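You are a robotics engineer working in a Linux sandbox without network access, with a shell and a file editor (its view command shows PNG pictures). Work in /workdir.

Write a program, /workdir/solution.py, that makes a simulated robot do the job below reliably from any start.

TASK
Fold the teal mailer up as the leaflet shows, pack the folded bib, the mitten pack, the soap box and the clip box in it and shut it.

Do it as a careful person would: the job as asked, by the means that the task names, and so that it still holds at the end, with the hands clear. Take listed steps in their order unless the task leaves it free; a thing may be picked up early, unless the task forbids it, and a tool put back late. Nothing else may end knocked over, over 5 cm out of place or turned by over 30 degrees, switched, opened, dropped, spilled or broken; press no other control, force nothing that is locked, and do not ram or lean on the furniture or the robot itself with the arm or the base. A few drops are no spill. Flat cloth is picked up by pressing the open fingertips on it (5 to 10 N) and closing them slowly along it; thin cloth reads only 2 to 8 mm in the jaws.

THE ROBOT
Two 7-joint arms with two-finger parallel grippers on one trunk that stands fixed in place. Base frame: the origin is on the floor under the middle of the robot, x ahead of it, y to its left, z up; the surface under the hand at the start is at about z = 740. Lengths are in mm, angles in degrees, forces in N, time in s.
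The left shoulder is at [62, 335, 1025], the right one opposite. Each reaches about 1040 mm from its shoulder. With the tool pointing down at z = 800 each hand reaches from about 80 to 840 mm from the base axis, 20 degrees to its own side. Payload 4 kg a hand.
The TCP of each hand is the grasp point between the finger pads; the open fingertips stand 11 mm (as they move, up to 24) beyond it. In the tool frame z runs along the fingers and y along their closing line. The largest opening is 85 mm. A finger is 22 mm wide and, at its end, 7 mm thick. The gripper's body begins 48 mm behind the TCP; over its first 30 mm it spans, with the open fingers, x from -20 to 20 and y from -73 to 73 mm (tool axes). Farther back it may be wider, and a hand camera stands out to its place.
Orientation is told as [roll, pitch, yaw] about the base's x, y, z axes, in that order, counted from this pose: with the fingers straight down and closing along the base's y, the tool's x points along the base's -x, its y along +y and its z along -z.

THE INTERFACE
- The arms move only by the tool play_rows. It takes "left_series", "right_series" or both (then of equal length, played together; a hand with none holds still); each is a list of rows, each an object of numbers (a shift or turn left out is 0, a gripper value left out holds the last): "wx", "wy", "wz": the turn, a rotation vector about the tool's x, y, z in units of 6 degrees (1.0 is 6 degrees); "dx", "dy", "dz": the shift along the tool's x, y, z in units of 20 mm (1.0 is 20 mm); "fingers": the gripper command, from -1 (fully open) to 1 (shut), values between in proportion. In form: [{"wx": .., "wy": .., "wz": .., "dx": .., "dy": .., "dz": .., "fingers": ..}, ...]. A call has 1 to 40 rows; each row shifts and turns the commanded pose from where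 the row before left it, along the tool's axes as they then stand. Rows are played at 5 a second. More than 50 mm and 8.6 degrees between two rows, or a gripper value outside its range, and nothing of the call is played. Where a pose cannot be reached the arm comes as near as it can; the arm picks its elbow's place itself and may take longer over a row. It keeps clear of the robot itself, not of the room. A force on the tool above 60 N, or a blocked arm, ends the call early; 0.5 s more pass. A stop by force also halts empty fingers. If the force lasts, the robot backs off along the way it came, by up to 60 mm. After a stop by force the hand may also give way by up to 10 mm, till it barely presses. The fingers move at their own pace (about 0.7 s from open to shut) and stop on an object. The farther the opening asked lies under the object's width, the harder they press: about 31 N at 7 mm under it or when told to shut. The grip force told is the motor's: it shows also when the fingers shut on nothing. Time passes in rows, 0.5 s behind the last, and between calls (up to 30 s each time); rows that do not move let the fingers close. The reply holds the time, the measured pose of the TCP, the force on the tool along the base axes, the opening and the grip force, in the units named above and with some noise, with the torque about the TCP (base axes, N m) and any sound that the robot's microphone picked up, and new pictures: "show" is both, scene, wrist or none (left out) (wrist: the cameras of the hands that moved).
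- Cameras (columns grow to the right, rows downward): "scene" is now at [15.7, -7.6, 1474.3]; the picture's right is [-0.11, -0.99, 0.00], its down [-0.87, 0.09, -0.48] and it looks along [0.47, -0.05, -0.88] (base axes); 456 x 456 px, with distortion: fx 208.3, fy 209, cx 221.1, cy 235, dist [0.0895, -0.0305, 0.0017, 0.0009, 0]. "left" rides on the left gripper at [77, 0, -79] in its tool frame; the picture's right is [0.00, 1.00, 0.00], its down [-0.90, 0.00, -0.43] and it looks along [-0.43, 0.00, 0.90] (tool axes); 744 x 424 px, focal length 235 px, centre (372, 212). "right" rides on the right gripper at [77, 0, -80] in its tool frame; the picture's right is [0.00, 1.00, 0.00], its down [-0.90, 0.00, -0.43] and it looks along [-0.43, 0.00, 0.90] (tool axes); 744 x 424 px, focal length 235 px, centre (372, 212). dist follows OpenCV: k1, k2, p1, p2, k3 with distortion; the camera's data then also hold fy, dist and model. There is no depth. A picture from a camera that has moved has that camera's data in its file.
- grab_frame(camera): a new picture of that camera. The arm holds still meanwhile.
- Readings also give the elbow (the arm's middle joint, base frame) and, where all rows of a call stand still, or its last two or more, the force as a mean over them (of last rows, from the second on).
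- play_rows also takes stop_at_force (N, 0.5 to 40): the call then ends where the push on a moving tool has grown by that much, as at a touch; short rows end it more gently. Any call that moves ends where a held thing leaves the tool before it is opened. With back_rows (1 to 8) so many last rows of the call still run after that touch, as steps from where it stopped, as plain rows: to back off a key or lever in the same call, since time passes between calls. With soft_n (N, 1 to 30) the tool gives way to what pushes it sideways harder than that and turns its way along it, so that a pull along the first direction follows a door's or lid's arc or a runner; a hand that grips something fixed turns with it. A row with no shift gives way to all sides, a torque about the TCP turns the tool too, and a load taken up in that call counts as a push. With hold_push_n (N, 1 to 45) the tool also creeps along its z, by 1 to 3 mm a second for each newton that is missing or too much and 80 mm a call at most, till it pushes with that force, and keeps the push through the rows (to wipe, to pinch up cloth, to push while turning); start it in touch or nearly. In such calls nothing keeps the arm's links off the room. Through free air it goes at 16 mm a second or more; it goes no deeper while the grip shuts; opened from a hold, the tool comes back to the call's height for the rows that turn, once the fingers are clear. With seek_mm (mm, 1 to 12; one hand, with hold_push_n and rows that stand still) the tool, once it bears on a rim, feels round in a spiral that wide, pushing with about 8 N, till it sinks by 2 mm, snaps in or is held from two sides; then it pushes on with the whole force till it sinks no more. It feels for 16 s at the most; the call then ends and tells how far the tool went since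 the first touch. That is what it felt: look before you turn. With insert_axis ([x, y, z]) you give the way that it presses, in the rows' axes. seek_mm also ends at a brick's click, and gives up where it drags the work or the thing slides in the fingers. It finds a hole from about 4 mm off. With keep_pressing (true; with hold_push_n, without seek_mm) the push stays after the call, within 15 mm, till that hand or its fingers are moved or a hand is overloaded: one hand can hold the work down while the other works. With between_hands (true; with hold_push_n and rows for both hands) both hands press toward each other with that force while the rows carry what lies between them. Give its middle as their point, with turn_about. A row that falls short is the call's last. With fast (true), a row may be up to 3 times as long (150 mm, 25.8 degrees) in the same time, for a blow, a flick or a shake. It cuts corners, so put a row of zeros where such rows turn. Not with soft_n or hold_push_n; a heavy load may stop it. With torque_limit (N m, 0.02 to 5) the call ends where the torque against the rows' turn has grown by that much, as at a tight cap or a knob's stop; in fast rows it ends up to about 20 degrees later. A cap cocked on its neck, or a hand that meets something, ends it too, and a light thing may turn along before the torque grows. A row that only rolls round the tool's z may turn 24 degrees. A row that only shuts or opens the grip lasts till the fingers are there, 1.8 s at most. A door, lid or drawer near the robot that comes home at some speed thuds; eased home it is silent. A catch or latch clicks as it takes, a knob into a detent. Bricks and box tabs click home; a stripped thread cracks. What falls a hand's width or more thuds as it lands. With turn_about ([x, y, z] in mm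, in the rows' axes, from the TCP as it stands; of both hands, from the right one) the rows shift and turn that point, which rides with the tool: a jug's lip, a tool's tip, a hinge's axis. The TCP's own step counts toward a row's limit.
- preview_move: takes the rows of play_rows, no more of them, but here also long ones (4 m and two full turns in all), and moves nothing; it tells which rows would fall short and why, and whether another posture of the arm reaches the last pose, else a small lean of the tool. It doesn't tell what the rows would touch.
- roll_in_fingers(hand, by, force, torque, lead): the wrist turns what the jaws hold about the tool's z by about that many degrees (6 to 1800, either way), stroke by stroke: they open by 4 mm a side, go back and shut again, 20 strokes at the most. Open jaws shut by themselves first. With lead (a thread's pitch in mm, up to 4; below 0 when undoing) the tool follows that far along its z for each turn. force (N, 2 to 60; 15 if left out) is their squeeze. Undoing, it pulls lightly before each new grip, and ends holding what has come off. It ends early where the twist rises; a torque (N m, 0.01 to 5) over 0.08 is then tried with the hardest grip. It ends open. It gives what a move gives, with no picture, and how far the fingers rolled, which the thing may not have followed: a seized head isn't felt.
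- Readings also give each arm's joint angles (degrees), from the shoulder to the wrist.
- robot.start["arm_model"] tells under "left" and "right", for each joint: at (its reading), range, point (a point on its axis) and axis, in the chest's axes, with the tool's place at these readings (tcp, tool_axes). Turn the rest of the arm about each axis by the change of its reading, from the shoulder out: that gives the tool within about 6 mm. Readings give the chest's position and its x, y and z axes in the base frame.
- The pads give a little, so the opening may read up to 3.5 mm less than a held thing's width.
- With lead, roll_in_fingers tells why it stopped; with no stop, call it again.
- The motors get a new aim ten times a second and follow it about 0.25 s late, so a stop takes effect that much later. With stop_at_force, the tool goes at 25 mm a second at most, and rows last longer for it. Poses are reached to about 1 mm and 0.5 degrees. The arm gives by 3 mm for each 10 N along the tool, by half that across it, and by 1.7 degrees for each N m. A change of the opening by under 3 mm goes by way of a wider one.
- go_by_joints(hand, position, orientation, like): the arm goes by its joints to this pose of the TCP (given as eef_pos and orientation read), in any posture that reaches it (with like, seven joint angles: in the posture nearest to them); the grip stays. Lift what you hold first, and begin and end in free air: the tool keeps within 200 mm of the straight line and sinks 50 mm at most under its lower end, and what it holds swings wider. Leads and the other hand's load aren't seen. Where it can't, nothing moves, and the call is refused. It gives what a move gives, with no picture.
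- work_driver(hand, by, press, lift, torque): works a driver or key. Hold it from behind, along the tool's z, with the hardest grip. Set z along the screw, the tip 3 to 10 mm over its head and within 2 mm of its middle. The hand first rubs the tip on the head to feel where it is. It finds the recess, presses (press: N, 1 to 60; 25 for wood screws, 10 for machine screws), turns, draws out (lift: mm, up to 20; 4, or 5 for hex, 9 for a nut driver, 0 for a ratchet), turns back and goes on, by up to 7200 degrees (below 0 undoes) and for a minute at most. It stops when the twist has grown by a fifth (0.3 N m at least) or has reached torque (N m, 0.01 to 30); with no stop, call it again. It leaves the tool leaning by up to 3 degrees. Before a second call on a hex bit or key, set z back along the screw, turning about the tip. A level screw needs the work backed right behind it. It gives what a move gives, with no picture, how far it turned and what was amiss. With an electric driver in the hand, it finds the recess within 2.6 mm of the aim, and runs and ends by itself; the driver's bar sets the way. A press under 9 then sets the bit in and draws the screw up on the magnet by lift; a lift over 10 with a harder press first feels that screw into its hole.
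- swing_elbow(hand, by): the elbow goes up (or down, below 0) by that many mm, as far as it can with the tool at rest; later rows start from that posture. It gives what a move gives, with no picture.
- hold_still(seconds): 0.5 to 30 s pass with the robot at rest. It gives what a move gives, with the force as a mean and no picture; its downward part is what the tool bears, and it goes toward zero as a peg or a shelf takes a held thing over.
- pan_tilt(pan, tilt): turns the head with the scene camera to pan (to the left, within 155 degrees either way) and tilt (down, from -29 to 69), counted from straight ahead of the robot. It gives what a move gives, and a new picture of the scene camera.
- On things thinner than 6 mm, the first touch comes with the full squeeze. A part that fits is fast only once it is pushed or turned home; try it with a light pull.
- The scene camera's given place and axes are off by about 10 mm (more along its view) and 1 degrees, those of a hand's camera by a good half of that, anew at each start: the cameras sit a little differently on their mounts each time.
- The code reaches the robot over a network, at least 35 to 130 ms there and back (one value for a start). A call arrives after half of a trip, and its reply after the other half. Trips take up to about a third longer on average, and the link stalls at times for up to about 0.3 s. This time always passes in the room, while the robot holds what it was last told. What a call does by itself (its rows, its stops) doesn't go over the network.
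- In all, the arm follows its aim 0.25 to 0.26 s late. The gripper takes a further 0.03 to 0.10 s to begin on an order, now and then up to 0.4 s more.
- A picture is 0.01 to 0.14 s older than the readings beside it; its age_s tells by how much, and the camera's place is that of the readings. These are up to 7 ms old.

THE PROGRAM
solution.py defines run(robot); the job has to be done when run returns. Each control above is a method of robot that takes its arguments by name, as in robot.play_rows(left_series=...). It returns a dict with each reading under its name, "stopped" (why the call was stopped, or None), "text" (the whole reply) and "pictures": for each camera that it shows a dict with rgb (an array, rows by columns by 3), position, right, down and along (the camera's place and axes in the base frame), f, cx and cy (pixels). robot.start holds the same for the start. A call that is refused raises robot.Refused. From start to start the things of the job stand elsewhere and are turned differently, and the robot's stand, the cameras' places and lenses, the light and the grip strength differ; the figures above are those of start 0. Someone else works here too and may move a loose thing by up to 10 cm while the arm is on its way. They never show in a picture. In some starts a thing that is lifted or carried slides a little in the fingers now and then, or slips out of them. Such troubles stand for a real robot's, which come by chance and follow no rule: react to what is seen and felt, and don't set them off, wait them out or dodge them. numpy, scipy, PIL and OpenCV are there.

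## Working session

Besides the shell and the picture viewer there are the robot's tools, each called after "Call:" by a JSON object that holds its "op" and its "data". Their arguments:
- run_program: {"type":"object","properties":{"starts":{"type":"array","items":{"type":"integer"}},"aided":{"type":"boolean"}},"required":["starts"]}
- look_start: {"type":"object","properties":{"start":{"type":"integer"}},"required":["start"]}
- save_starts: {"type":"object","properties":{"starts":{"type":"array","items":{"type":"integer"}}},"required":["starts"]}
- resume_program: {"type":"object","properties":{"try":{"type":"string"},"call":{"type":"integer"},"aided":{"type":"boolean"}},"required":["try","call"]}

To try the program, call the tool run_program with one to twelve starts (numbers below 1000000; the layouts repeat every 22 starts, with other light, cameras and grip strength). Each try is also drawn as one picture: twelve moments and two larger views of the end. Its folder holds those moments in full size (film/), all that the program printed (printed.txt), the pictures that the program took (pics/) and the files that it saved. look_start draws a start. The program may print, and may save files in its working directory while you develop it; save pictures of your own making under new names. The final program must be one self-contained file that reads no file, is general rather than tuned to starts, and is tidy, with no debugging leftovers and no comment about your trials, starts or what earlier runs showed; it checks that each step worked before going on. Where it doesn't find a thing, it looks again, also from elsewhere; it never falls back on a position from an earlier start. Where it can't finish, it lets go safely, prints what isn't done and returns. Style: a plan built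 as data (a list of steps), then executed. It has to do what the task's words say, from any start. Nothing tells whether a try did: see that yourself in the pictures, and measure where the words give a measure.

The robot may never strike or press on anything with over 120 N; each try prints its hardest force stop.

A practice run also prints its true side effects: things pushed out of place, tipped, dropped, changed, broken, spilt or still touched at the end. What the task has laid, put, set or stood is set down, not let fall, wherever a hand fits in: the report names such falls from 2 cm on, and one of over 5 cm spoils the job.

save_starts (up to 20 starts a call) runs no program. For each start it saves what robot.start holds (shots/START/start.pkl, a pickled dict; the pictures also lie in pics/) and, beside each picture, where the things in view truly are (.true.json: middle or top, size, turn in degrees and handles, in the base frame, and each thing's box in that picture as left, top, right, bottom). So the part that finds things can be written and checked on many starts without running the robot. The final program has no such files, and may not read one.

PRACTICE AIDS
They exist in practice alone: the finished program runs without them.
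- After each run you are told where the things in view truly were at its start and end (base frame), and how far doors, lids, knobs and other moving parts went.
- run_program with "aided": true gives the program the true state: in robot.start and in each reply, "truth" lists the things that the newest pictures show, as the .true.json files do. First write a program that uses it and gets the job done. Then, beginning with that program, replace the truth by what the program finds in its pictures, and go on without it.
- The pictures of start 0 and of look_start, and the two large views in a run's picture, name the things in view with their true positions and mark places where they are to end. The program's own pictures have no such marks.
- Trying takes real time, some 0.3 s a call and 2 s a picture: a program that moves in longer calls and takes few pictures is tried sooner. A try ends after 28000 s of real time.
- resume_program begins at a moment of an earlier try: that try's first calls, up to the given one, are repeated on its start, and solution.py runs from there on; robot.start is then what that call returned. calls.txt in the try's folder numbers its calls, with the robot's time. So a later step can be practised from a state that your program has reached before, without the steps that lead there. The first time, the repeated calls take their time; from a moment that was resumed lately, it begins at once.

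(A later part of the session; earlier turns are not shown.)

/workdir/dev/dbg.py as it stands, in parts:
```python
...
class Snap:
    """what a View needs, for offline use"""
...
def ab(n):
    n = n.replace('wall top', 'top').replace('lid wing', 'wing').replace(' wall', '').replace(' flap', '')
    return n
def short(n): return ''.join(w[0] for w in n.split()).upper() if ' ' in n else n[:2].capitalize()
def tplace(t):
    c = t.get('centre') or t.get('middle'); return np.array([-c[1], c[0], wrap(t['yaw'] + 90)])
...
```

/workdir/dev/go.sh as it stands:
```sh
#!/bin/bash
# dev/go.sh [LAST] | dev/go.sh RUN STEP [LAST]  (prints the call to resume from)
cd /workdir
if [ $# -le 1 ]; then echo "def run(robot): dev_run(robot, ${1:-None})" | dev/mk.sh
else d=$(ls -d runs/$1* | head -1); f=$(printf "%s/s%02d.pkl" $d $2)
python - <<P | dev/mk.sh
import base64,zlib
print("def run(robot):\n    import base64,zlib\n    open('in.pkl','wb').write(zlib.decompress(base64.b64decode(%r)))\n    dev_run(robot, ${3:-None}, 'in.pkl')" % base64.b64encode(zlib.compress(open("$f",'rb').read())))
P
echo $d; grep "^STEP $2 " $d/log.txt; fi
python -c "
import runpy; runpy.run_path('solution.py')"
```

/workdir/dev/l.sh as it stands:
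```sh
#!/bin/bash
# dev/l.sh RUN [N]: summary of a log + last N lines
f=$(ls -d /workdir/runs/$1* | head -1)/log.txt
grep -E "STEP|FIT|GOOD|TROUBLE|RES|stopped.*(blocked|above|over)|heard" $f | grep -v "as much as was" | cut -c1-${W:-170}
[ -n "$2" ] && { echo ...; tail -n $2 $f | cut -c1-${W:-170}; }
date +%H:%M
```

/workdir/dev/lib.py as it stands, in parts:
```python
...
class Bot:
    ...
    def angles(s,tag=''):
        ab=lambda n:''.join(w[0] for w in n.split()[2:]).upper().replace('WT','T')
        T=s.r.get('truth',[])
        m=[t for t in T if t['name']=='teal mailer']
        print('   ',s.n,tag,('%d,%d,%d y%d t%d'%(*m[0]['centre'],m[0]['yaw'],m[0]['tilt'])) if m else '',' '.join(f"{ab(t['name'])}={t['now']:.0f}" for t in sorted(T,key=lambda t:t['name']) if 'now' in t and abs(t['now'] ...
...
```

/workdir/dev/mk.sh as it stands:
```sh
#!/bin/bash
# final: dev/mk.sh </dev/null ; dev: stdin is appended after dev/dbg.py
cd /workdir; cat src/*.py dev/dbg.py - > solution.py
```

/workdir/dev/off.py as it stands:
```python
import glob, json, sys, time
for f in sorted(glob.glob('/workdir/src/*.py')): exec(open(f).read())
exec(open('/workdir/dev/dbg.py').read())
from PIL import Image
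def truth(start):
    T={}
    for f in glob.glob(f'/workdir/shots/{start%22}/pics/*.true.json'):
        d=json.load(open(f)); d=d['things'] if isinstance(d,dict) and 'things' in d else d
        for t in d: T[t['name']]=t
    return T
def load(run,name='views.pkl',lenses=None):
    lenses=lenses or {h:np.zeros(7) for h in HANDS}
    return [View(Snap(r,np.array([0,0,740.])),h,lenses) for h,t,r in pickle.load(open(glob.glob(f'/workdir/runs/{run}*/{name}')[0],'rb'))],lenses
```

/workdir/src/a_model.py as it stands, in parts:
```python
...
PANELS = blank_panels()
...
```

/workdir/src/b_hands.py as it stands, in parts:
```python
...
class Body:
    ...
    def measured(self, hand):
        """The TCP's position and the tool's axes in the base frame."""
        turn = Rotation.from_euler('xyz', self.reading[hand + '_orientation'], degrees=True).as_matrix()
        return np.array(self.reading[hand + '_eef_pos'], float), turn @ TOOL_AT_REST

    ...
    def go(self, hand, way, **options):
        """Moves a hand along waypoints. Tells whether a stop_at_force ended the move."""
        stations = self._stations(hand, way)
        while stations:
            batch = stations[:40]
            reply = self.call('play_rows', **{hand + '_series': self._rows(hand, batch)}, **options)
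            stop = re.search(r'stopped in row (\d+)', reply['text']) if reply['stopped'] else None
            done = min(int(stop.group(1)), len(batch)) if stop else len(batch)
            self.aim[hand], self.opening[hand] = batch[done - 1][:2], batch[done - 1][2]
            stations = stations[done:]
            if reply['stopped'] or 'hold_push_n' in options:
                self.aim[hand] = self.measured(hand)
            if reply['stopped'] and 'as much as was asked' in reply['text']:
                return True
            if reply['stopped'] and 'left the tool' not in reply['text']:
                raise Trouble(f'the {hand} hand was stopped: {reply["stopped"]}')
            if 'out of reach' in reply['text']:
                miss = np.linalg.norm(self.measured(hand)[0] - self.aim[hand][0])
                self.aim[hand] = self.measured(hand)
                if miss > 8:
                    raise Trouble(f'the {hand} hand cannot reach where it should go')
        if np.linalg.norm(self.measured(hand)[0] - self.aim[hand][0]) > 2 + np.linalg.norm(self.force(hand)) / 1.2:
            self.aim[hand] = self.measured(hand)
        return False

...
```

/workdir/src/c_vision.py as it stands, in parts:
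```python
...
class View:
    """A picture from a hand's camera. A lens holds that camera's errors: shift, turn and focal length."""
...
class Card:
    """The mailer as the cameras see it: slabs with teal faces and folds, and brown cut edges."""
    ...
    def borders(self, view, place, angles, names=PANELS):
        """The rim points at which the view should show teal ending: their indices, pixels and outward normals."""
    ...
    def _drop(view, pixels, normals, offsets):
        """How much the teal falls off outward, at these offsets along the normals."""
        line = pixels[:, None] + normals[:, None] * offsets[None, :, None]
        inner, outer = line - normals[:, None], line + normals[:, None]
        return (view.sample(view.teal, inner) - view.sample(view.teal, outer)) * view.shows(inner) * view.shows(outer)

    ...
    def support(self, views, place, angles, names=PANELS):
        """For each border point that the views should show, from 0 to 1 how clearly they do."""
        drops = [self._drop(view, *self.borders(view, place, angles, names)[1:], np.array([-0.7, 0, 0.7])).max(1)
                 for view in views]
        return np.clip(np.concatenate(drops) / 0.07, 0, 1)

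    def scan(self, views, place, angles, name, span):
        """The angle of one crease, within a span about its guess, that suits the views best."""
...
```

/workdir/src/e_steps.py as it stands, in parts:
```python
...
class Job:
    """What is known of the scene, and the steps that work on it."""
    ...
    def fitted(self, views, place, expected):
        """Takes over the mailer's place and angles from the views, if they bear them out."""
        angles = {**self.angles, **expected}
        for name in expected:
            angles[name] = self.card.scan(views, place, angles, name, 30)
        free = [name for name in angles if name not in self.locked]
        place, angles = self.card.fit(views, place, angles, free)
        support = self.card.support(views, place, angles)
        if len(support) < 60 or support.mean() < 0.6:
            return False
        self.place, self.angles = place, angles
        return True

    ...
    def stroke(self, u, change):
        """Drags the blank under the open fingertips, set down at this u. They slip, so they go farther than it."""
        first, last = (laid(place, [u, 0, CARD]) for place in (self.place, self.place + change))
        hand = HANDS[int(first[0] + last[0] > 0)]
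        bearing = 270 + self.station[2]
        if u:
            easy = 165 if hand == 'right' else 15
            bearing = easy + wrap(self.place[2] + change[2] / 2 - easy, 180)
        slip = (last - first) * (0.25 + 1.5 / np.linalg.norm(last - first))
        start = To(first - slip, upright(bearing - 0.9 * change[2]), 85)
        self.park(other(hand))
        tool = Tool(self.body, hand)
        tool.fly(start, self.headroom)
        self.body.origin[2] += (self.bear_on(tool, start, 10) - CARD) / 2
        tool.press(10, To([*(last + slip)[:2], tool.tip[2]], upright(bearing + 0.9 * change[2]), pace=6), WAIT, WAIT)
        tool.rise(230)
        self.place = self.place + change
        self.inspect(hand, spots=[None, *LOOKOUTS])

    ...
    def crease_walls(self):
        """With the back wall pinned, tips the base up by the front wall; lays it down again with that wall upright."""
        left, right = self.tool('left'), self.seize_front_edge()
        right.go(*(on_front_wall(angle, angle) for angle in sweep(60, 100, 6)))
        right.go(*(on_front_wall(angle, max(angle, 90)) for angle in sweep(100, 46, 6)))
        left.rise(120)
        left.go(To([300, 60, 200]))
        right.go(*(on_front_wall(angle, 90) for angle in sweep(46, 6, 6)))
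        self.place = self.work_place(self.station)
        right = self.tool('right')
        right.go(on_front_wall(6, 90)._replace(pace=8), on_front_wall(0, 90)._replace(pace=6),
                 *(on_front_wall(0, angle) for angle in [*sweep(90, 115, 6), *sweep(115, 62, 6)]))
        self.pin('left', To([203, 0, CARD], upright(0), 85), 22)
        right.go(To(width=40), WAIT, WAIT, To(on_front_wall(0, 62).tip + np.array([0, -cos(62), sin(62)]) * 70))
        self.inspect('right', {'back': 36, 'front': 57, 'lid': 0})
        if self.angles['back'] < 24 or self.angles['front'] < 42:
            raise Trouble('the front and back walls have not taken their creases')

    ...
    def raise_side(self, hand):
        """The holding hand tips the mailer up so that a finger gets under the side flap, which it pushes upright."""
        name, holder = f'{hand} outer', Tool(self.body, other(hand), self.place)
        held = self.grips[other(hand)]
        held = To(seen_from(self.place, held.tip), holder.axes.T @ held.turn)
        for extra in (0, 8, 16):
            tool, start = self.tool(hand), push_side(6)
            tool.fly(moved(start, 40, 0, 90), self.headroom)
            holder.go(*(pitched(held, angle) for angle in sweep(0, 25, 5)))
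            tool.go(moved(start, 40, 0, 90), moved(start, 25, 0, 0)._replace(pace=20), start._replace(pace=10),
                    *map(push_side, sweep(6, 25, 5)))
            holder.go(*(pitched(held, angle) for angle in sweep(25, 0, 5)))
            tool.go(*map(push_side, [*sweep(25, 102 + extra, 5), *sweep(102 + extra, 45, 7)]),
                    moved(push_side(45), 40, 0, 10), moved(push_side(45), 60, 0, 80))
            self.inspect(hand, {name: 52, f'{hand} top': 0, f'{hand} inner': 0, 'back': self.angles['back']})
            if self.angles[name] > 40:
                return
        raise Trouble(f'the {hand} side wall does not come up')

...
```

```bash
cd /workdir; python - <<'E'
p='src/e_steps.py'; s=open(p).read()
s=s.replace("(0.25 + 1.5 / np.linalg","(0.19 + 1.5 / np.linalg").replace("0.9 * change[2]","0.75 * change[2]")
open(p,'w').write(s)
p='src/b_hands.py'; s=open(p).read()
s=s.replace("""            self.aim[hand], self.opening[hand] = batch[done - 1][:2], batch[done - 1][2]
            stations = stations[done:]
""","""            self.aim[hand], self.opening[hand] = batch[done - 1][:2], batch[done - 1][2]
            if stop:
                position, turn = self.measured(hand)
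                done = np.argmin([np.linalg.norm(p - position) + 150 * np.linalg.norm(t - turn)
                                  for p, t, _ in batch[:done]])
            stations = stations[done:]
""")
open(p,'w').write(s)
E
dev/go.sh 045 2 9
```

```text
runs/045_start7
STEP 2 slide the blank to the table edge call 21 real 95s
```

Call:
{"op": "resume_program", "data": {"try": "runs/045_start7", "call": 21, "aided": true}}

```text
start 7: the program ran to its end; ended at 545 s after 122 calls; force stops 0; side effects: gift mailer front is still touched; picture: runs/049_start7/film.png
truly, at the start (base frame, mm): teal mailer middle [571.0, -49.0, 741.0], turned -113.0 degrees; folded bib middle [800.0, 93.0, 748.0], turned -18.0 degrees; teal mailer inside top [575.0, -51.0, 743.0], turned -113.0 degrees; mitten pack middle [685.0, 249.0, 748.0], turned -63.0 degrees; soap box middle [561.0, -410.0, 749.0], turned 12.0 degrees; clip box middle [728.0, -416.0, 748.0], turned 45.0 degrees; teal mailer right inner wall middle [492.0, -238.0, 741.0], turned to 0.0 degrees (shut 90.0, open 0.0); teal mailer right wall top middle [506.0, -206.0, 741.0], turned to 0.0 degrees (shut 90.0, open 0.0); teal mailer right outer wall middle [519.0, -174.0, 741.0], turned to -0.0 degrees (shut 90.0, open 0.0); teal mailer left front ear middle [536.0, 103.0, 741.0], turned to -0.0 degrees (shut 90.0, open 0.0); teal mailer right front ear middle [439.0, -131.0, 741.0], turned to -0.0 degrees (shut 90.0, open 0.0); teal mailer front wall middle [486.0, -14.0, 741.0], turned to 0.0 degrees (shut 90.0, open 0.0); teal mailer right back ear middle [606.0, -201.0, 741.0], turned to 0.0 degrees (shut 90.0, open 0.0); teal mailer left outer wall middle [623.0, 75.0, 741.0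], turned to -0.0 degrees (shut 90.0, open 0.0); teal mailer left wall top middle [637.0, 108.0, 741.0], turned to 0.0 degrees (shut 90.0, open 0.0); teal mailer left inner wall middle [650.0, 139.0, 741.0], turned to 0.0 degrees (shut 90.0, open 0.0)
truly, at the end (base frame, mm): teal mailer middle [510.0, -6.0, 741.0], turned -92.0 degrees; folded bib middle [589.0, 323.0, 748.0], turned -89.0 degrees; teal mailer inside top [514.0, -7.0, 743.0], turned -92.0 degrees; mitten pack middle [685.0, 249.0, 748.0], turned -63.0 degrees; soap box middle [561.0, -410.0, 749.0], turned 12.0 degrees; clip box middle [728.0, -416.0, 748.0], turned 45.0 degrees; teal mailer right front ear middle [446.0, -132.0, 772.0], turned to -0.0 degrees (shut 90.0, open 0.0); teal mailer front wall middle [449.0, -5.0, 773.0], turned to 89.4 degrees (shut 90.0, open 0.0); teal mailer right outer wall middle [506.0, -141.0, 742.0], turned to 0.0 degrees (shut 90.0, open 0.0); teal mailer right wall top middle [505.0, -176.0, 742.0], turned to -0.0 degrees (shut 90.0, open 0.0); teal mailer right back ear middle [584.0, -134.0, 769.0], turned to -21.4 degrees (shut 90.0, open 0.0); teal mailer back wall middle [578.0, -8.0, 772.0], turned to 76.3 degrees (shut 90.0, open 0.0); teal mailer right inner wall middle [504.0, -211.0, 742.0], turned to -0.0 degrees (shut 90.0, open 0.0); teal mailer right lid wing middle [596.0, -124.0, 861.0], turned to 0.3 degrees (shut 90.0, open 0.0); teal mailer left front ear middle [479.0, 93.0, 772.0], turned to 92.4 degrees (shut 90.0, open 0.0); teal mailer lid middle [599.0, -9.0, 860.0], turned to 0.8 degrees (shut 90.0, open 0.0)
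truly, parts that move: teal mailer right inner wall turns from 90 (shut) to 0 (open) degrees: 0 at the start, 0 to 0 on the way, -0 at the end; teal mailer right wall top turns from 90 (shut) to 0 (open) degrees: 0 at the start, 0 to 0 on the way, -0 at the end; teal mailer right outer wall turns from 90 (shut) to 0 (open) degrees: -0 at the start, -0 to 0.3 on the way, 0 at the end; teal mailer left front ear turns from 90 (shut) to 0 (open) degrees: -0 at the start, -0 to 155.5 on the way, 92.4 at the end; teal mailer right front ear turns from 90 (shut) to 0 (open) degrees: -0 at the start, -0 to -0 on the way, -0 at the end; teal mailer front wall turns from 90 (shut) to 0 (open) degrees: 0 at the start, 0 to 90.2 on the way, 89.4 at the end; teal mailer right back ear turns from 90 (shut) to 0 (open) degrees: 0 at the start, -41.2 to 0.1 on the way, -21.4 at the end; teal mailer left outer wall turns from 90 (shut) to 0 (open) degrees: -0 at the start, -0.2 to 0.1 on the way, -0 at the end
done 516s
```

```bash
cd /workdir; dev/l.sh 049 8
```

```text
STEP 2 slide the blank to the table edge call 21 real 0s
   30 FIT True sup 0.99/766 [  2.1 490.8 -26.1] err[ 3.1  0.8 -0.1] t0  (0.5s)
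   40 FIT True sup 0.99/452 [  1.1 487.9 -12.9] err[0.1 0.9 0.1] t0  (0.3s)
   48 FIT True sup 0.99/447 [  2.2 484.2  -0.2] err[ 0.2  1.2 -0.2] t0  (0.4s)
   56 FIT True sup 0.99/774 [  0.9 505.1  -0.3] err[ 2.9  1.1 -0.3] t0  (0.4s)
STEP 3 calibrate the hand cameras call 55 real 72s
   58 FIT True sup 0.98/872 [  0.8 505.1  -0.3] err[ 2.8  1.1 -0.3] t0  (0.4s)
STEP 4 crease the front and back walls call 77 real 129s
   84 FIT True sup 0.98/781 [ -1.7 504.7  -0.4] err[ 0.3 -0.3 -0.4] t0  (0.3s)
   105 FIT True sup 0.95/691 [  4.4 509.3  -0.3] err[-0.6 -0.7 -0.3] t0 Fr=56/55 Ba=34/36 Li=2/-0 (6.5s)
STEP 5 stand the back wall up call 104 real 232s
   114 FIT True sup 0.87/468 [  5.1 507.8  -1. ] err[ 0.1 -0.2 -0. ] t0 Fr=55/55 Ba=89/91 Li=3 LBE=0/-22 (2.9s)
   117 FIT True sup 0.96/634 [  4.9 507.8  -1. ] err[-0.1 -0.2  0. ] t0 Fr=55 Ba=89 Li=4/1 RBE=-26/-22 LBE=-30/-22 (1.7s)
STEP 6 stand the front wall up call 116 real 352s
STEP 7 fold the left back ear in call 122 real 375s
   133 FIT True sup 0.70/525 [  5.4 509.2  -1.4] err[-0.6  0.2 -0.4] t0 Fr=90/90 Ba=87/76 Li=7/1 RBE=-26/-21 LBE=88 (1.2s)
STEP 8 fold the left front ear in call 132 real 454s
   143 FIT True sup 0.72/568 [  6.2 510.2  -1.8] err[0.2 0.2 0.2] t0 Fr=90/89 Ba=87/76 Li=7/1 RBE=-26/-21 LFE=95/92 LBE=87 (1.2s)
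...
135 507s go_b l tip[134.1 -90.5 288.8] F[-0.5 -0.2  0. ] w0.2 j7 75 oF[-0.8 -1.8 12.2] 
136 516s play l tip[ 85.  -19.7  38.9] F[ 1.  -0.2  1.2] w0.2 j7 94 oF[ 0.3 -0.5 12.5] 
137 517s play l tip[ 68.  -31.2  39.1] F[-0.1  1.2  1.1] w0.2 j7 101 oF[-0.1 -1.  12.7] 
139 537s play l tip[135.  -25.7 129.8] F[ 0.6 -0.  -0.5] w0.2 j7 81 oF[-0.2 -1.  12.3] 
140 539s play l tip[133.4 -24.  289.6] F[-0.4 -0.1  0.2] w0.2 j7 85 oF[-0.3 -0.9 10.9] 
141 541s play l tip[134.8 -26.7 288.2] F[-0.1  0.   0.7] w85.2 j7 85 oF[ 0.1 -1.1 12.9] 
142 545s go_b l tip[170.6  37.  290.8] F[ 0.5 -0.   0.1] w85.2 j7 148 oF[ 0.4 -0.8 11.4] 
   143 FIT True sup 0.72/568 [  6.2 510.2  -1.8] err[0.2 0.2 0.2] t0 Fr=90/89 Ba=87/76 Li=7/1 RBE=-26/-21 LFE=95/92 LBE=87 (1.2s)
22:17
```

View /workdir/runs/049_start7/film.png

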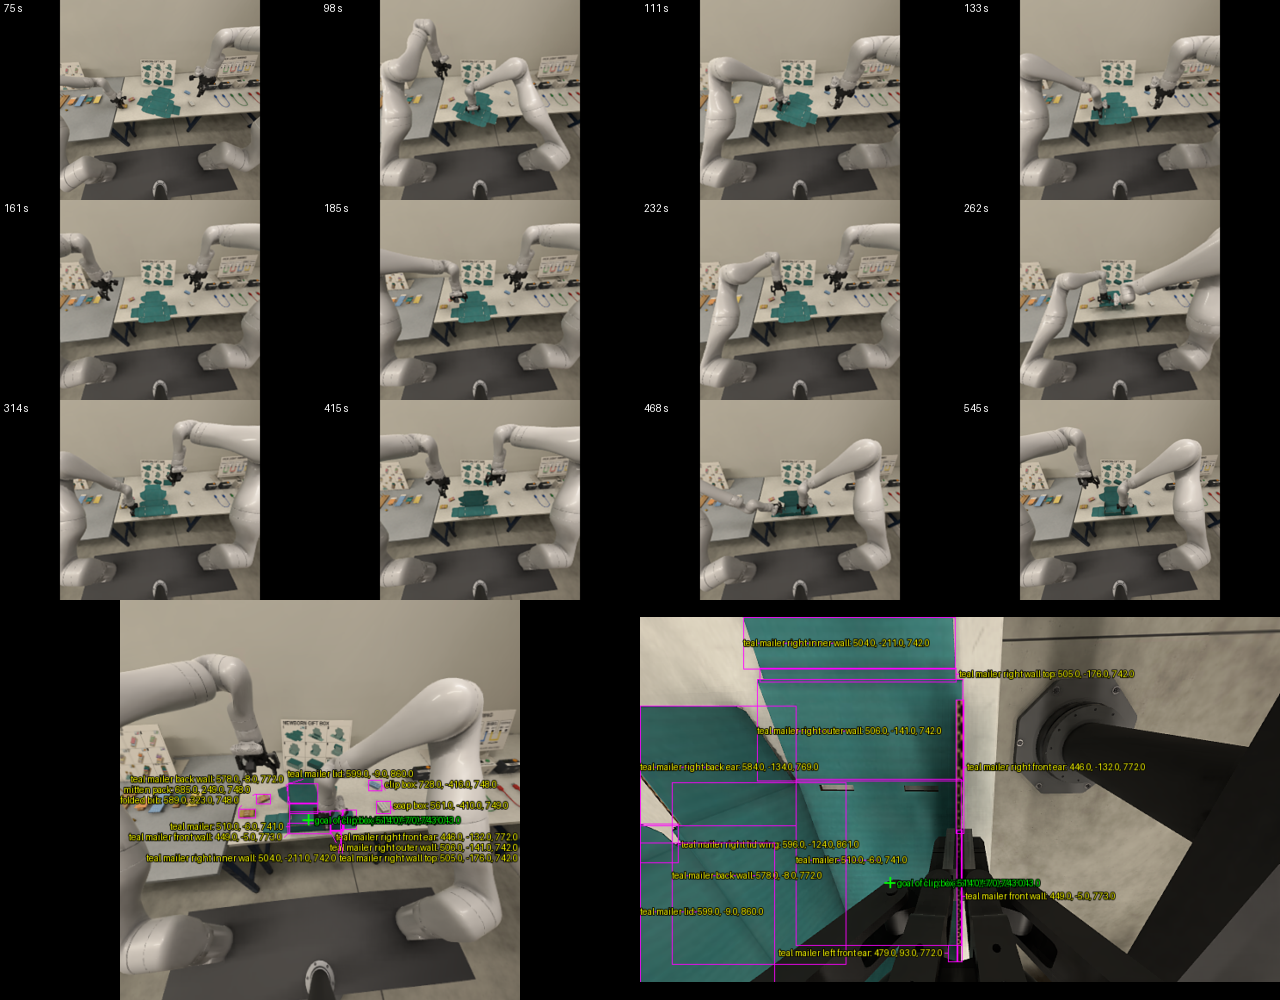

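```bash
cd /workdir; sed -n '/STEP 4/,/STEP 8/p' runs/049*/log.txt | cut -c1-110; ls runs/049*/*.pkl | tr '\n' ' ' | sed 's#runs/049_start7/##g'
```

```text
STEP 4 crease the front and back walls call 77 real 129s
78 232s go_b l tip[122.2  97.9 149.7] F[-0.4  0.6  0. ] w84.7 j7 -24 oF[ 0.5 -0.6 -0.8] 
79 233s play l tip[92.7 98.9 53.7] F[ 0.2 -0.4  0.8] w84.7 j7 -27 oF[-0.2 -0.3  0.7] 
80 234s play l tip[93.8 97.7 16.5] F[-0.1 -0.2  0.1] w84.7 j7 -27 oF[ 0.7 -0.7 -0.3] 
81 237s play l tip[93.  98.7  5.5] F[ 0.6 -0.6  1.7] w84.7 j7 -27 oF[ 0.2  0.  -0.3] stopped in row 10 (left h
82 239s play l tip[92.5 99.1  4.6] F[ 1.6 -5.8 18.2] w85.5 j7 -27 oF[-0.8  0.3  1. ] 
83 243s go_b r tip[170.5  36.7 290.2] F[-0.4 -0.3  0.6] w84.9 j7 147 oF[ 2.2 -5.4 17.7] 
   84 FIT True sup 0.98/781 [ -1.7 504.7  -0.4] err[ 0.3 -0.3 -0.4] t0  (0.3s)
85 244s play r tip[169.5  35.5 290.4] F[0.8 0.9 0.2] w49.8 j7 147 oF[ 1.7 -4.5 18.1] 
86 253s go_b r tip[  80.2 -109.4  150.5] F[0.4 0.  0. ] w49.8 j7 -20 oF[ 2.6 -6.3 17.6] 
87 262s play r tip[ 81.4 -12.8 152.4] F[-0.3 -1.9  0.1] w49.8 j7 -5 oF[-0.9 -1.5 16.8] 
88 263s play r tip[ 80.4 -19.1 140.6] F[ 1.  -0.2 -0.9] w4.8 j7 -8 oF[-0.  -2.3 17. ] 
89 265s play r tip[ 80.2 -19.6 140.5] F[-1.  -1.2 -0.3] w3.2 j7 -8 oF[-0.8 -1.4 17. ] 
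90 267s play r tip[ 77.8  84.9 161.8] F[-4.9 -4.4  2.5] w3.2 j7 52 oF[-0.5  0.  15.8] 
91 270s play r tip[ 79.2 -19.4 129.2] F[-2.7  4.4 -1.8] w3.5 j7 34 oF[-0.  -2.8 18.2] 
92 271s play l tip[ 92.7 100.5 107.5] F[-0.1  0.5 -0.3] w84.9 j7 -27 oF[0.1 1.4 2. ] 
93 273s play l tip[300.9  59.9 201.1] F[0.1 0.3 1.2] w84.9 j7 -11 oF[0.1 0.4 1.8] 
94 275s play r tip[ 80.1 -60.3  54.9] F[-0.   1.   1.8] w2.9 j7 26 oF[-0.5  0.2  0.9] 
95 281s play r tip[ 80.2 -79.7  36.3] F[ 0.   0.7 -1. ] w2.9 j7 -53 oF[0.  0.  1.1] 
96 287s go_b l tip[233.4  -0.1 149.8] F[-1.   0.5  0.9] w84.9 j7 -116 oF[-0.9 -1.1  0.4] 
97 288s play l tip[201.6  -0.1  54.7] F[-0.   0.5  0. ] w84.9 j7 -123 oF[-0.8 -0.2  0.2] 
98 289s play l tip[203.3   0.4  15.9] F[ 0.4 -0.2  0.3] w84.9 j7 -125 oF[-0.9 -0.6 -0.1] 
99 291s play l tip[203.3   1.    2.7] F[0.3 0.6 1.5] w85.3 j7 -126 oF[ 0.2 -0.   0.3] stopped in row 9 (left h
100 293s play l tip[203.4   1.1   2.2] F[ 2.1 -4.1 21.3] w85.6 j7 -126 oF[-0.4  1.5 -1.4] 
101 296s play r tip[  81.  -113.3   99.4] F[0.4 0.3 0.5] w40.0 j7 -26 oF[ 2.  -5.1 21.8] 
102 297s play r tip[  80.7 -115.   148.6] F[0.5 0.1 1.1] w40.0 j7 -9 oF[ 1.7 -3.5 22.7] 
103 298s play r tip[  81.1 -115.5  148.6] F[ 0.1 -0.3  0.3] w85.2 j7 -12 oF[ 2.3 -4.4 21.7] 
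104 306s go_b r tip[170.2  37.2 290.7] F[-0.2  0.2  0.2] w85.2 j7 147 oF[ 1.4 -3.4 21. ] 
   105 FIT True sup 0.95/691 [  4.4 509.3  -0.3] err[-0.6 -0.7 -0.3] t0 Fr=56/55 Ba=34/36 Li=2/-0 (6.5s)
STEP 5 stand the back wall up call 104 real 232s
106 314s play r tip[165.4  39.1 290.8] F[-0.7 -0.1  0.6] w0.0 j7 148 oF[ 1.8 -3.7 22.3] 
107 322s go_b r tip[201.5 219.3 200.2] F[-0.3  0.4  0.1] w0.0 j7 7 oF[ 1.1 -4.1 22. ] 
108 331s play r tip[34.  28.7 34.6] F[ 0.6  2.7 19.3] w0.0 j7 -3 oF[ 3.  -3.7 22.1] 
111 398s play r tip[201.1 106.4 243.2] F[0. 0. 1.] w0.0 j7 6 oF[ 1.3 -3.2 21.6] 
112 401s play r tip[201.  106.9 242.1] F[-0.2 -0.2  0.2] w85.2 j7 6 oF[ 1.  -3.  22.1] 
113 409s go_b r tip[170.   37.3 290. ] F[-0.7 -0.5 -1. ] w85.2 j7 147 oF[ 1.  -3.3 21.9] 
   114 FIT True sup 0.87/468 [  5.1 507.8  -1. ] err[ 0.1 -0.2 -0. ] t0 Fr=55/55 Ba=89/91 Li=3 LBE=0/-22 (2.9s
115 415s play l tip[208.1  -1.  277.7] F[0. 0. 0.] w85.0 j7 -116 oF[ 0.6 -0.1 -0.2] 
116 416s go_b r tip[169.9  37.2 290.4] F[ 0.7  0.5 -0.3] w85.2 j7 147 oF[ 0.6 -0.1  0.5] 
   117 FIT True sup 0.96/634 [  4.9 507.8  -1. ] err[-0.1 -0.2  0. ] t0 Fr=55 Ba=89 Li=4/1 RBE=-26/-22 LBE=-30
STEP 6 stand the front wall up call 116 real 352s
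118 418s play r tip[171.2  37.9 290.5] F[ 0.  -0.4 -0.1] w50.3 j7 147 oF[-0.4  0.4 -1.1] 
119 433s go_b r tip[ 75.3 -86.6 288.7] F[-0.1 -0.3  0. ] w50.3 j7 -136 oF[-0.1 -0.2 -0.1] 
120 436s play r tip[ 74.2 -87.8  28.3] F[-0.2  0.1  0. ] w50.3 j7 -148 oF[-0.  -0.7  0.7] 
121 439s play r tip[ 73.9 -60.6  34.5] F[-0.7 -2.6 13.2] w3.0 j7 -144 oF[ 0.5 -0.4 -0.2] 
122 445s play r tip[ 73.9 -60.4  34.4] F[-1.3 -3.3 14.8] w3.0 j7 -144 oF[0.5 0.1 0. ] 
STEP 7 fold the left back ear in call 122 real 375s
123 446s play l tip[209.3  -1.4 288.7] F[-0.1  0.9  0.5] w85.0 j7 -115 oF[-0.2 -1.6 14.5] 
124 448s play l tip[208.   -0.5 288.6] F[-0.6 -1.2  0.7] w0.0 j7 -115 oF[-1.8 -2.9 13.9] 
125 460s go_b l tip[192.9 116.3 288.8] F[0.  0.2 0.3] w0.0 j7 104 oF[-0.9 -2.7 13.7] 
126 468s play l tip[114.3  20.5  32.8] F[ 1.2  1.4 -0.5] w0.0 j7 151 oF[-0.1 -1.3 13.6] 
127 472s play l tip[63.3 37.4 38.7] F[ 0.8 -0.5  0.1] w0.0 j7 151 oF[ 0.7 -2.1 12.9] 
129 492s play l tip[137.6  -1.6 119.7] F[ 0.2 -0.3  0.3] w0.0 j7 126 oF[-0.7 -0.8 12.9] 
130 494s play l tip[136.1   0.2 290.7] F[-0.  -0.1  0.5] w0.0 j7 123 oF[ 0.4 -1.2 13.6] 
131 496s play l tip[137.8  -0.  290. ] F[-0.1 -0.4 -0.9] w85.4 j7 123 oF[ 0.6 -2.5 12.6] 
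132 500s go_b l tip[170.7  36.8 290. ] F[ 0.7 -0.1  0.1] w85.4 j7 147 oF[ 0.5 -1.5 12.7] 
   133 FIT True sup 0.70/525 [  5.4 509.2  -1.4] err[-0.6  0.2 -0.4] t0 Fr=90/90 Ba=87/76 Li=7/1 RBE=-26/-21 L
STEP 8 fold the left front ear in call 132 real 454s
in.pkl s02.pkl s03.pkl s04.pkl s05.pkl s06.pkl s07.pkl s08.pkl v030.pkl v040.pkl v048.pkl v056.pkl v058.pkl v061.pkl v063.pkl v065.pkl v067.pkl v070.pkl v072.pkl v074.pkl v076.pkl v084.pkl v105.pkl v114.pkl v117.pkl v133.pkl v143.pkl 
```

```bash
cd /workdir; python - <<'E'
p='src/e_steps.py'; s=open(p).read()
s=s.replace("""        for name in expected:
            angles[name] = self.card.scan(views, place, angles, name, 30)
        free = [name for name in angles if name not in self.locked]
""","""        free = [name for name in PANELS if name in angles and name not in self.locked]
        for name in free:
            if name in expected or name in ('back', 'lid'):
                angles[name] = self.card.scan(views, place, angles, name, 30 if name in expected else 20)
""")
s=s.replace("{'back': 36, 'front': 57, 'lid': 0}","{'back': 36, 'front': 57}")
s=s.replace(", f'{hand} top': 0, f'{hand} inner': 0, 'back': self.angles['back']}","}")
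open(p,'w').write(s)
E
cat > dev/replay.py <<'E'
exec(open('/workdir/dev/off.py').read())
def loadv(run, n):
    d=pickle.load(open(glob.glob(f'/workdir/runs/{run}*/v{n:03d}.pkl')[0],'rb'))
    job=Job.__new__(Job); job.card=Card(); job.place=d['place']; job.angles=d['angles']; job.locked=d['locked']; job.lenses=d['lenses']; job.goods=d['goods']
    v=View(Snap(d['reading'],d['origin']),d['hand'],d['lenses'])
    T={t['name']:t for t in d['reading'].get('truth',[])}
    true={ab(k[12:]):t['now'] for k,t in T.items() if 'now' in t}
    return job,v,T,true
def show(job,true): return ' '.join(f"{short(n)}={job.angles.get(n,0):.0f}"+(f"/{true[n]:.0f}" if n in true else '') for n in PANELS if (n in job.angles and n not in job.locked) or (n in true and abs(true[n]-job.angles.get(n,0))>4))
def overlay(job,v,name,angles=None,place=None,scale=2):
    im=np.clip(v.rgb*190,0,255).astype(np.uint8); im[v.hidden]=im[v.hidden]*0.7
    im=cv2.resize(im,None,fx=scale,fy=scale,interpolation=cv2.INTER_CUBIC)
    _,px,n=job.card.borders(v,job.place if place is None else place,angles or job.angles)
    d=job.card._drop(v,px,n,np.array([-0.7,0,0.7])).max(1)
    for p,dd in zip(px,d): cv2.circle(im,tuple(np.round((p+0.5)*scale-0.5).astype(int)),1,(255,255,0) if dd>0.04 else (255,0,0),-1)
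    Image.fromarray(im).save(name)
E
cat > /tmp/t.py <<'E'
exec(open('/workdir/dev/replay.py').read())
for n,ex in ((105,{'back':36,'front':57}),(114,{'back':91}),(117,{'left back ear':-22,'right back ear':-22}),(133,{'left back ear':95}),(143,{'left front ear':89})):
    job,v,T,true=loadv('049',n); job.angles.pop('lid',0); t=time.time()
    ok=job.fitted([v],job.place,ex); print(n,ok,job.card.support([v],job.place,job.angles).mean().round(2),job.place-tplace(T['teal mailer']),show(job,true),round(time.time()-t,1))
    if n==133: overlay(job,v,'/tmp/o.png')
E
python /tmp/t.py
```

```text
105 True 0.95 [-0.6 -0.7 -0.3] Fr=56/55 Ba=35/36 4.5
114 True 0.85 [ 0.2 -0.1 -0. ] Fr=55/55 Ba=92/91 LBE=0/-22 3.1
117 True 0.96 [-0.1 -0.1  0. ] Fr=55 Ba=92 RBE=-25/-22 LBE=-30/-22 3.4
133 True 0.99 [-0.1  0.2 -0.4] Fr=90/90 Ba=77/76 RBE=-23/-21 LBE=89 2.8
143 True 0.98 [0.7 0.3 0.2] Fr=90/89 Ba=77/76 RBE=-23/-21 LFE=94/92 LBE=88 2.9
```

View /tmp/o.png

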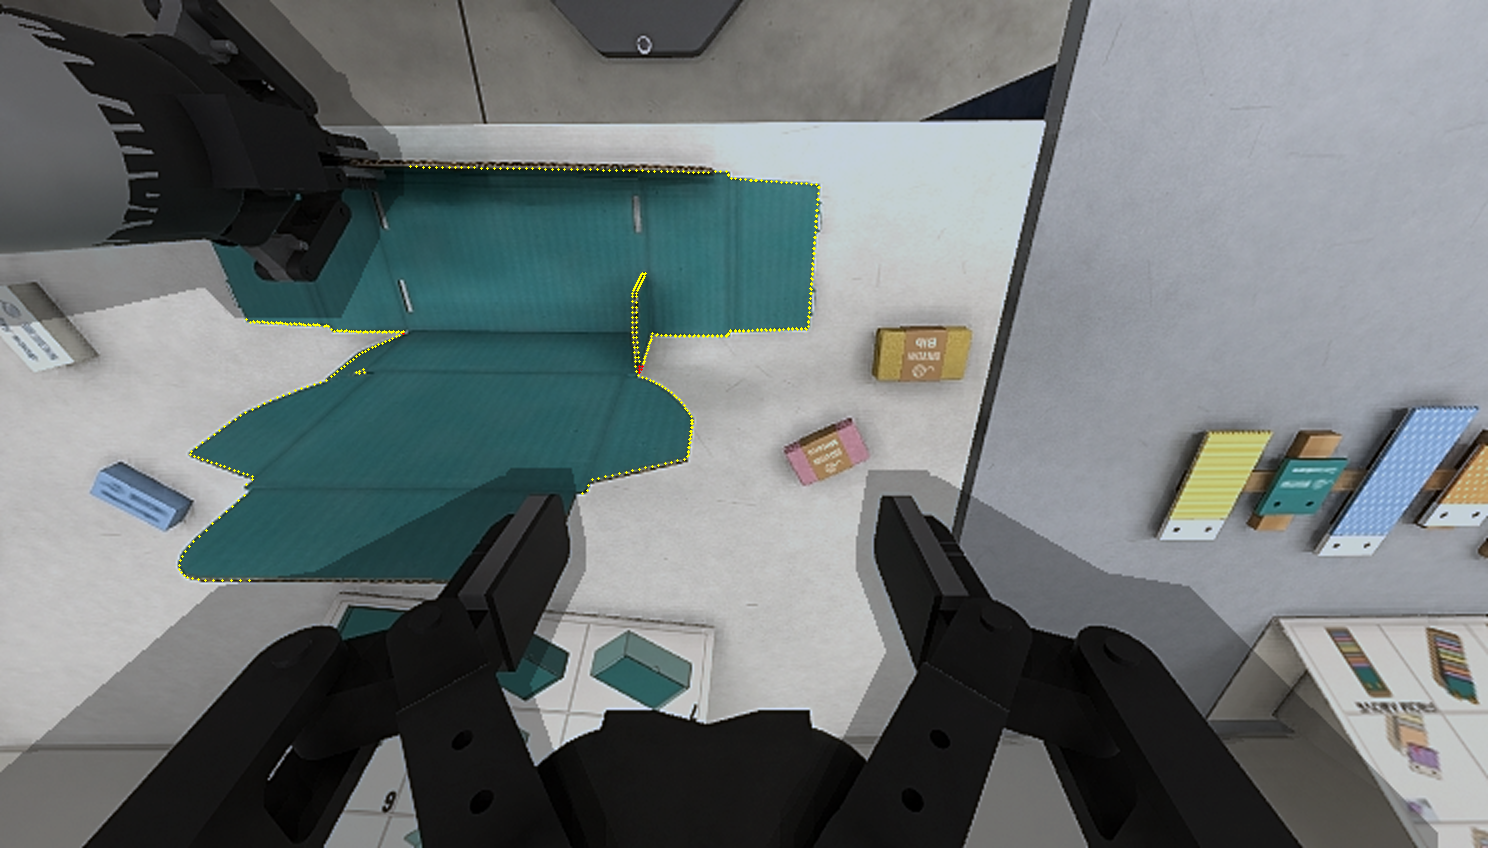

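```bash
cd /workdir; python - <<'E'
import pickle
f='runs/049_start7/s08.pkl'; d=pickle.load(open(f,'rb')); d['job']['angles'].pop('lid'); d['job']['angles']['back']=77; pickle.dump(d,open(f,'wb'))
E
dev/go.sh 049 8 19
```

```text
runs/049_start7
STEP 8 fold the left front ear in call 132 real 454s
```

Call:
{"op": "resume_program", "data": {"try": "runs/049_start7", "call": 132, "aided": true}}

```text
start 7: the program ran to its end; ended at 905 s after 104 calls; force stops 0; side effects: gift mailer front is still touched; gift mailer right side is still touched; gift mailer right inner is still touched; picture: runs/050_start7/film.png
truly, at the start (base frame, mm): teal mailer middle [571.0, -49.0, 741.0], turned -113.0 degrees; folded bib middle [800.0, 93.0, 748.0], turned -18.0 degrees; teal mailer inside top [575.0, -51.0, 743.0], turned -113.0 degrees; mitten pack middle [685.0, 249.0, 748.0], turned -63.0 degrees; soap box middle [561.0, -410.0, 749.0], turned 12.0 degrees; clip box middle [728.0, -416.0, 748.0], turned 45.0 degrees; teal mailer right inner wall middle [492.0, -238.0, 741.0], turned to 0.0 degrees (shut 90.0, open 0.0); teal mailer right wall top middle [506.0, -206.0, 741.0], turned to 0.0 degrees (shut 90.0, open 0.0); teal mailer right outer wall middle [519.0, -174.0, 741.0], turned to -0.0 degrees (shut 90.0, open 0.0); teal mailer left front ear middle [536.0, 103.0, 741.0], turned to -0.0 degrees (shut 90.0, open 0.0); teal mailer right front ear middle [439.0, -131.0, 741.0], turned to -0.0 degrees (shut 90.0, open 0.0); teal mailer front wall middle [486.0, -14.0, 741.0], turned to 0.0 degrees (shut 90.0, open 0.0); teal mailer right back ear middle [606.0, -201.0, 741.0], turned to 0.0 degrees (shut 90.0, open 0.0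); teal mailer left outer wall middle [623.0, 75.0, 741.0], turned to -0.0 degrees (shut 90.0, open 0.0); teal mailer left wall top middle [637.0, 108.0, 741.0], turned to 0.0 degrees (shut 90.0, open 0.0); teal mailer left inner wall middle [650.0, 139.0, 741.0], turned to 0.0 degrees (shut 90.0, open 0.0)
truly, at the end (base frame, mm): teal mailer middle [515.0, -8.0, 741.0], turned -92.0 degrees; folded bib middle [589.0, 323.0, 748.0], turned -89.0 degrees; teal mailer inside top [519.0, -8.0, 743.0], turned -92.0 degrees; mitten pack middle [685.0, 249.0, 748.0], turned -63.0 degrees; soap box middle [561.0, -410.0, 749.0], turned 12.0 degrees; clip box middle [728.0, -416.0, 748.0], turned 45.0 degrees; teal mailer right inner wall middle [512.0, -99.0, 775.0], turned to 89.3 degrees (shut 90.0, open 0.0); teal mailer right outer wall middle [512.0, -112.0, 773.0], turned to 89.1 degrees (shut 90.0, open 0.0); teal mailer right wall top middle [512.0, -109.0, 805.0], turned to 79.6 degrees (shut 90.0, open 0.0); teal mailer right back ear middle [545.0, -109.0, 772.0], turned to 89.5 degrees (shut 90.0, open 0.0); teal mailer right front ear middle [478.0, -107.0, 772.0], turned to 89.5 degrees (shut 90.0, open 0.0); teal mailer left wall top middle [518.0, 92.0, 805.0], turned to 88.6 degrees (shut 90.0, open 0.0); teal mailer left inner wall middle [518.0, 88.0, 774.0], turned to 90.8 degrees (shut 90.0, open 0.0); teal mailer left outer wall middle [518.0, 95.0, 773.0], turned to 89.6 degrees (shut 90.0, open 0.0); teal mailer front wall middle [454.0, -6.0, 773.0], turned to 89.3 degrees (shut 90.0, open 0.0); teal mailer left back ear middle [551.0, 91.0, 772.0], turned to 89.5 degrees (shut 90.0, open 0.0)
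truly, parts that move: teal mailer right inner wall turns from 90 (shut) to 0 (open) degrees: 0 at the start, 0 to 89.3 on the way, 89.3 at the end; teal mailer right wall top turns from 90 (shut) to 0 (open) degrees: 0 at the start, 0 to 99.2 on the way, 79.6 at the end; teal mailer right outer wall turns from 90 (shut) to 0 (open) degrees: -0 at the start, -0 to 90.3 on the way, 89.1 at the end; teal mailer left front ear turns from 90 (shut) to 0 (open) degrees: -0 at the start, -0 to 155.6 on the way, 89.5 at the end; teal mailer right front ear turns from 90 (shut) to 0 (open) degrees: -0 at the start, -0 to 150.9 on the way, 89.5 at the end; teal mailer front wall turns from 90 (shut) to 0 (open) degrees: 0 at the start, 0 to 91 on the way, 89.3 at the end; teal mailer right back ear turns from 90 (shut) to 0 (open) degrees: 0 at the start, -48.3 to 151 on the way, 89.5 at the end; teal mailer left outer wall turns from 90 (shut) to 0 (open) degrees: -0 at the start, -0.1 to 90.4 on the way, 89.6 at the end
17 roll the right side wall in TROUBLE the right side wall has not rolled over
```

```bash
cd /workdir; dev/l.sh 050 12
```

```text
STEP 8 fold the left front ear in call 132 real 0s
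   142 FIT True sup 0.98/537 [  6.1 512.6  -1.7] err[0.1 0.6 0.3] t0 Fr=89/89 Ba=79/78 RBE=-26/-26 LFE=95/92 LBE=89 (2.5s)
STEP 9 pass the front wall to the left hand call 141 real 63s
   152 FIT True sup 0.96/488 [  6.3 514.   -1.7] err[ 0.3 -0.  -0.7] t1 Fr=90/89 Ba=79/79 RBE=-28 LFE=95/92 LBE=90/87 (2.2s)
STEP 10 fold the right back ear in call 151 real 132s
   162 FIT True sup 0.97/512 [  6.5 513.5  -1.8] err[0.5 0.5 0.2] t1 Fr=91/89 Ba=71/71 RBE=92 LFE=95/92 LBE=89/87 (2.6s)
STEP 11 fold the right front ear in call 161 real 205s
   172 FIT True sup 0.97/553 [  6.4 513.7  -1.9] err[0.4 0.7 0.1] t1 Fr=90/89 Ba=71/72 RFE=92/90 RBE=91 LFE=95/92 LBE=89/87 (2.5s)
STEP 12 raise the right side wall call 171 real 276s
   182 FIT True sup 0.95/486 [  6.6 513.5  -1.6] err[-0.4  0.5 -0.6] t0 Fr=90/90 Ba=73/73 RFE=91/90 RBE=91 RO=43 LFE=95/92 LBE=90/87 (4.3s)
STEP 13 pass the front wall to the right hand call 181 real 327s
   192 FIT True sup 0.97/574 [  7.3 512.2  -1.8] err[ 0.3 -0.8  0.2] t0 Fr=91/90 Ba=74/74 RFE=91/90 RBE=91/90 RO=44/42 LFE=95/92 LBE=89 (2.2s)
STEP 14 raise the left side wall call 191 real 382s
   202 FIT True sup 0.96/507 [  8.8 512.3  -1.7] err[ 1.8  0.3 -0.7] t0 Fr=91/90 Ba=76/76 RFE=91/90 RBE=92/89 RO=42/41 LFE=93/92 LBE=88 LO=42 (4.0s)
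STEP 15 roll the left side wall in call 201 real 428s
   209 FIT True sup 0.97/483 [  8.8 513.   -1.6] err[ 1.8  1.  -0.6] t0 Fr=90/90 Ba=94/92 RFE=91/90 RBE=93/89 RO=42/41 LFE=94/92 LBE=89 LO=42 (3.4s)
216 838s play l tip[99.1  0.3 65.2] F[ 2.5 -5.  19.8] w0.0 j7 131 oF[0.9 0.4 1.5] heard: click, click
   221 FIT True sup 0.96/341 [  8.2 514.   -1.6] err[ 1.2  2.  -0.6] t0 Fr=89/90 Ba=91/90 RFE=91/90 RBE=93/89 RO=39/41 (2.3s)
STEP 16 pass the front wall to the left hand call 220 real 508s
   231 FIT True sup 0.96/431 [  8.5 515.8  -2.2] err[ 0.5  0.8 -0.2] t0 Fr=90/90 Ba=91/90 RFE=92/90 RBE=92 RO=42 (2.6s)
STEP 17 roll the right side wall in call 230 real 570s
TROUBLE the right side wall has not rolled over
...
227 870s play r tip[ 74.  -63.7 131.2] F[-0.6 -0.2 -0.5] w35.9 j7 -140 oF[-0.5 -0.5  2.5] 
228 872s play r tip[ 73.2 -64.3 290.3] F[-0.7 -0.7 -0.1] w35.9 j7 -135 oF[-0.4 -0.4  1. ] 
229 873s play r tip[ 73.1 -64.2 288.3] F[ 0.1 -0.7  0. ] w85.3 j7 -135 oF[ 1.2 -0.5  3.1] 
230 888s go_b r tip[170.3  37.6 290.4] F[-0.6  0.1  0.2] w85.3 j7 146 oF[ 0.2 -0.4  1.9] 
   231 FIT True sup 0.96/431 [  8.5 515.8  -2.2] err[ 0.5  0.8 -0.2] t0 Fr=90/90 Ba=91/90 RFE=92/90 RBE=92 RO=42 (2.6s)
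STEP 17 roll the right side wall in call 230 real 570s
232 892s play r tip[168.4  37.4 290.7] F[-0.3  0.3  0. ] w50.4 j7 146 oF[0.3 0.2 1.6] 
233 893s go_b r tip[255.1   0.3 289.4] F[ 0.7  0.8 -0.6] w50.4 j7 155 oF[-0.4  0.5  2.6] 
234 902s play r tip[87.3 -0.9 20. ] F[-1.  -0.5  0.6] w36.9 j7 127 oF[-1.7 -0.3  0.8] 
235 904s play r tip[95.4  0.7 17.8] F[-2.6 -3.5 13.6] w18.8 j7 128 oF[-0.3  1.   0.8] 
236 905s play r tip[95.5  0.7 17.8] F[-2.2 -4.9 14.8] w18.8 j7 128 oF[-1.2  2.2  1.1] 
TROUBLE the right side wall has not rolled over
22:36
```

```bash
cd /workdir; sed -n '/STEP 15/,/STEP 16/p' runs/050*/log.txt | cut -c1-130; ls runs/050*/film; grep -n "def roll" -A22 dev/seq.py | head -60
```

```text
STEP 15 roll the left side wall in call 201 real 428s
203 796s play l tip[172.2  37.2 290.7] F[ 0.7 -0.7  0.2] w0.0 j7 149 oF[-0.7 -0.5  2.6] 
204 800s go_b l tip[200.1 156.2 281.1] F[0.5 0.1 0.6] w0.0 j7 72 oF[-0.9 -0.6  2.2] 
205 806s play l tip[229.5 102.3 237.5] F[-0.6  0.2  0.4] w0.0 j7 73 oF[ 0.2 -0.6  2.7] 
206 808s play l tip[230.   99.4 281.5] F[ 0.2  0.2 -0.2] w0.0 j7 73 oF[-1.3 -0.2  2.8] 
207 809s play l tip[228.6 101.6 281.1] F[-0.1 -0.6  0.5] w85.5 j7 72 oF[-0.2 -0.2  2.7] 
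208 814s go_b l tip[170.1  37.  290.5] F[-0.5  0.3  1.1] w85.5 j7 147 oF[0.4 0.4 2.6] 
   209 FIT True sup 0.97/483 [  8.8 513.   -1.6] err[ 1.8  1.  -0.6] t0 Fr=90/90 Ba=94/92 RFE=91/90 RBE=93/89 RO=42/41 LFE=94/92 L
210 818s play l tip[169.1  36.4 289.1] F[-0.5 -0.1  0.5] w49.5 j7 148 oF[-0.   0.7  3.1] 
211 820s go_b l tip[255.2  -0.2 288.6] F[-0.  -0.1  0.6] w49.5 j7 156 oF[-0.7 -0.1  2.6] 
212 829s play l tip[87.8 -0.4 19.4] F[-0.6 -0.1  1.2] w37.2 j7 129 oF[ 0.3 -0.8  2.8] 
213 830s play l tip[97.9  1.2 17.1] F[-2.6 -0.3  9.5] w18.4 j7 130 oF[-2.6  0.9  0.5] 
214 832s play l tip[101.3   1.3  16.6] F[ 0.7 -1.8 10.9] w9.3 j7 129 oF[-0.7  1.2  1.5] 
215 836s play l tip[100.7   0.5  70.3] F[ 0.1 -0.2 -1.4] w0.0 j7 132 oF[-0.1  0.1  2.4] 
216 838s play l tip[99.1  0.3 65.2] F[ 2.5 -5.  19.8] w0.0 j7 131 oF[0.9 0.4 1.5] heard: click, click
217 840s play l tip[100.1  -0.1 132.2] F[-0.5  1.1 -1.3] w0.0 j7 134 oF[-0.5  0.3  1.2] 
218 841s play l tip[100.8  -2.4 289.8] F[ 0.1 -0.1 -0.3] w0.0 j7 139 oF[-0.2 -0.7  2.4] 
219 843s play l tip[100.4   0.1 287.4] F[-1.   0.7  0.4] w85.3 j7 139 oF[-0.9 -0.3  1. ] 
220 844s go_b l tip[169.8  36.4 290.5] F[ 1.5 -0.5 -0.6] w85.3 j7 148 oF[-0.8 -0.   1.6] 
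   221 FIT True sup 0.96/341 [  8.2 514.   -1.6] err[ 1.2  2.  -0.6] t0 Fr=89/90 Ba=91/90 RFE=91/90 RBE=93/89 RO=39/41 (2.3s)
STEP 16 pass the front wall to the left hand call 220 real 508s
00_75s.png
01_105s.png
02_125s.png
03_160s.png
04_198s.png
05_261s.png
06_307s.png
07_415s.png
08_494s.png
09_627s.png
10_759s.png
11_905s.png
48:def roll(b,h):
49-    go,jump=mover(b,h)
50-    jump(*straddle(230,280,150)[:3])
51-    go([straddle(230,280,75)[:3],straddle(170,220,75)[:3],straddle(130,180,100)[:3]])
52-    go([straddle(*p) for p in ((90,140,105),(65,115,90),(58,108,70),(58,108,50))]); b.see('half')
53-    go([roll_down(a) for a in (40,50,60,70)]); b.see('70')
54-    go([straddle(88,106,12),straddle(95,105,12),(None,),(None,None,0),(None,),(None,),(None,)]); b.see('shut')
55-def grip_wall(b,h):
56-    go,jump=mover(b,h)
57-    go([(None,None,30),(None,),((100,0,30),),((100,-25,30),)]); go([(None,None,0),(None,),(None,),(None,)])
58-def fold_wing(b,h):
59-    go,jump=mover(b,h); t,R=wing(-25); t=t+[0,12,0]
60-    jump(t+[70,0,80],R,0); go([(t+[40,0,5],R),(t,R)]); b.see('at wing'); a0=-20
61-    for a in (60,150):
62-        go([wing(x) for x in steps(a0,a,8)]); b.see(f'wing {a}'); a0=a
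63-    dwell(b,h,15); b.see('held')
64-    go([wing(x) for x in steps(150,75,8)]+[(wing(75)[0]+[50,-10,60],)]); b.see('free')
65-def pin_wall(b,h):
66-    go,jump=mover(b,h); t,R=wall_pin()
67-    jump(t+[40,0,80],R,40); go([(t+[0,0,12],)]); go([(t+[0,0,-10],None,None,2)],stop_at_force=6)
68-    ax=b.cmd[h][1].T@np.array([0,0,-1.])
69-    b.go(**{h:[(None,)]*6},hold_push_n=20,keep_pressing=True,insert_axis=[float(a) for a in ax]); b.see('pinned')
70-def seat(b,h):
```

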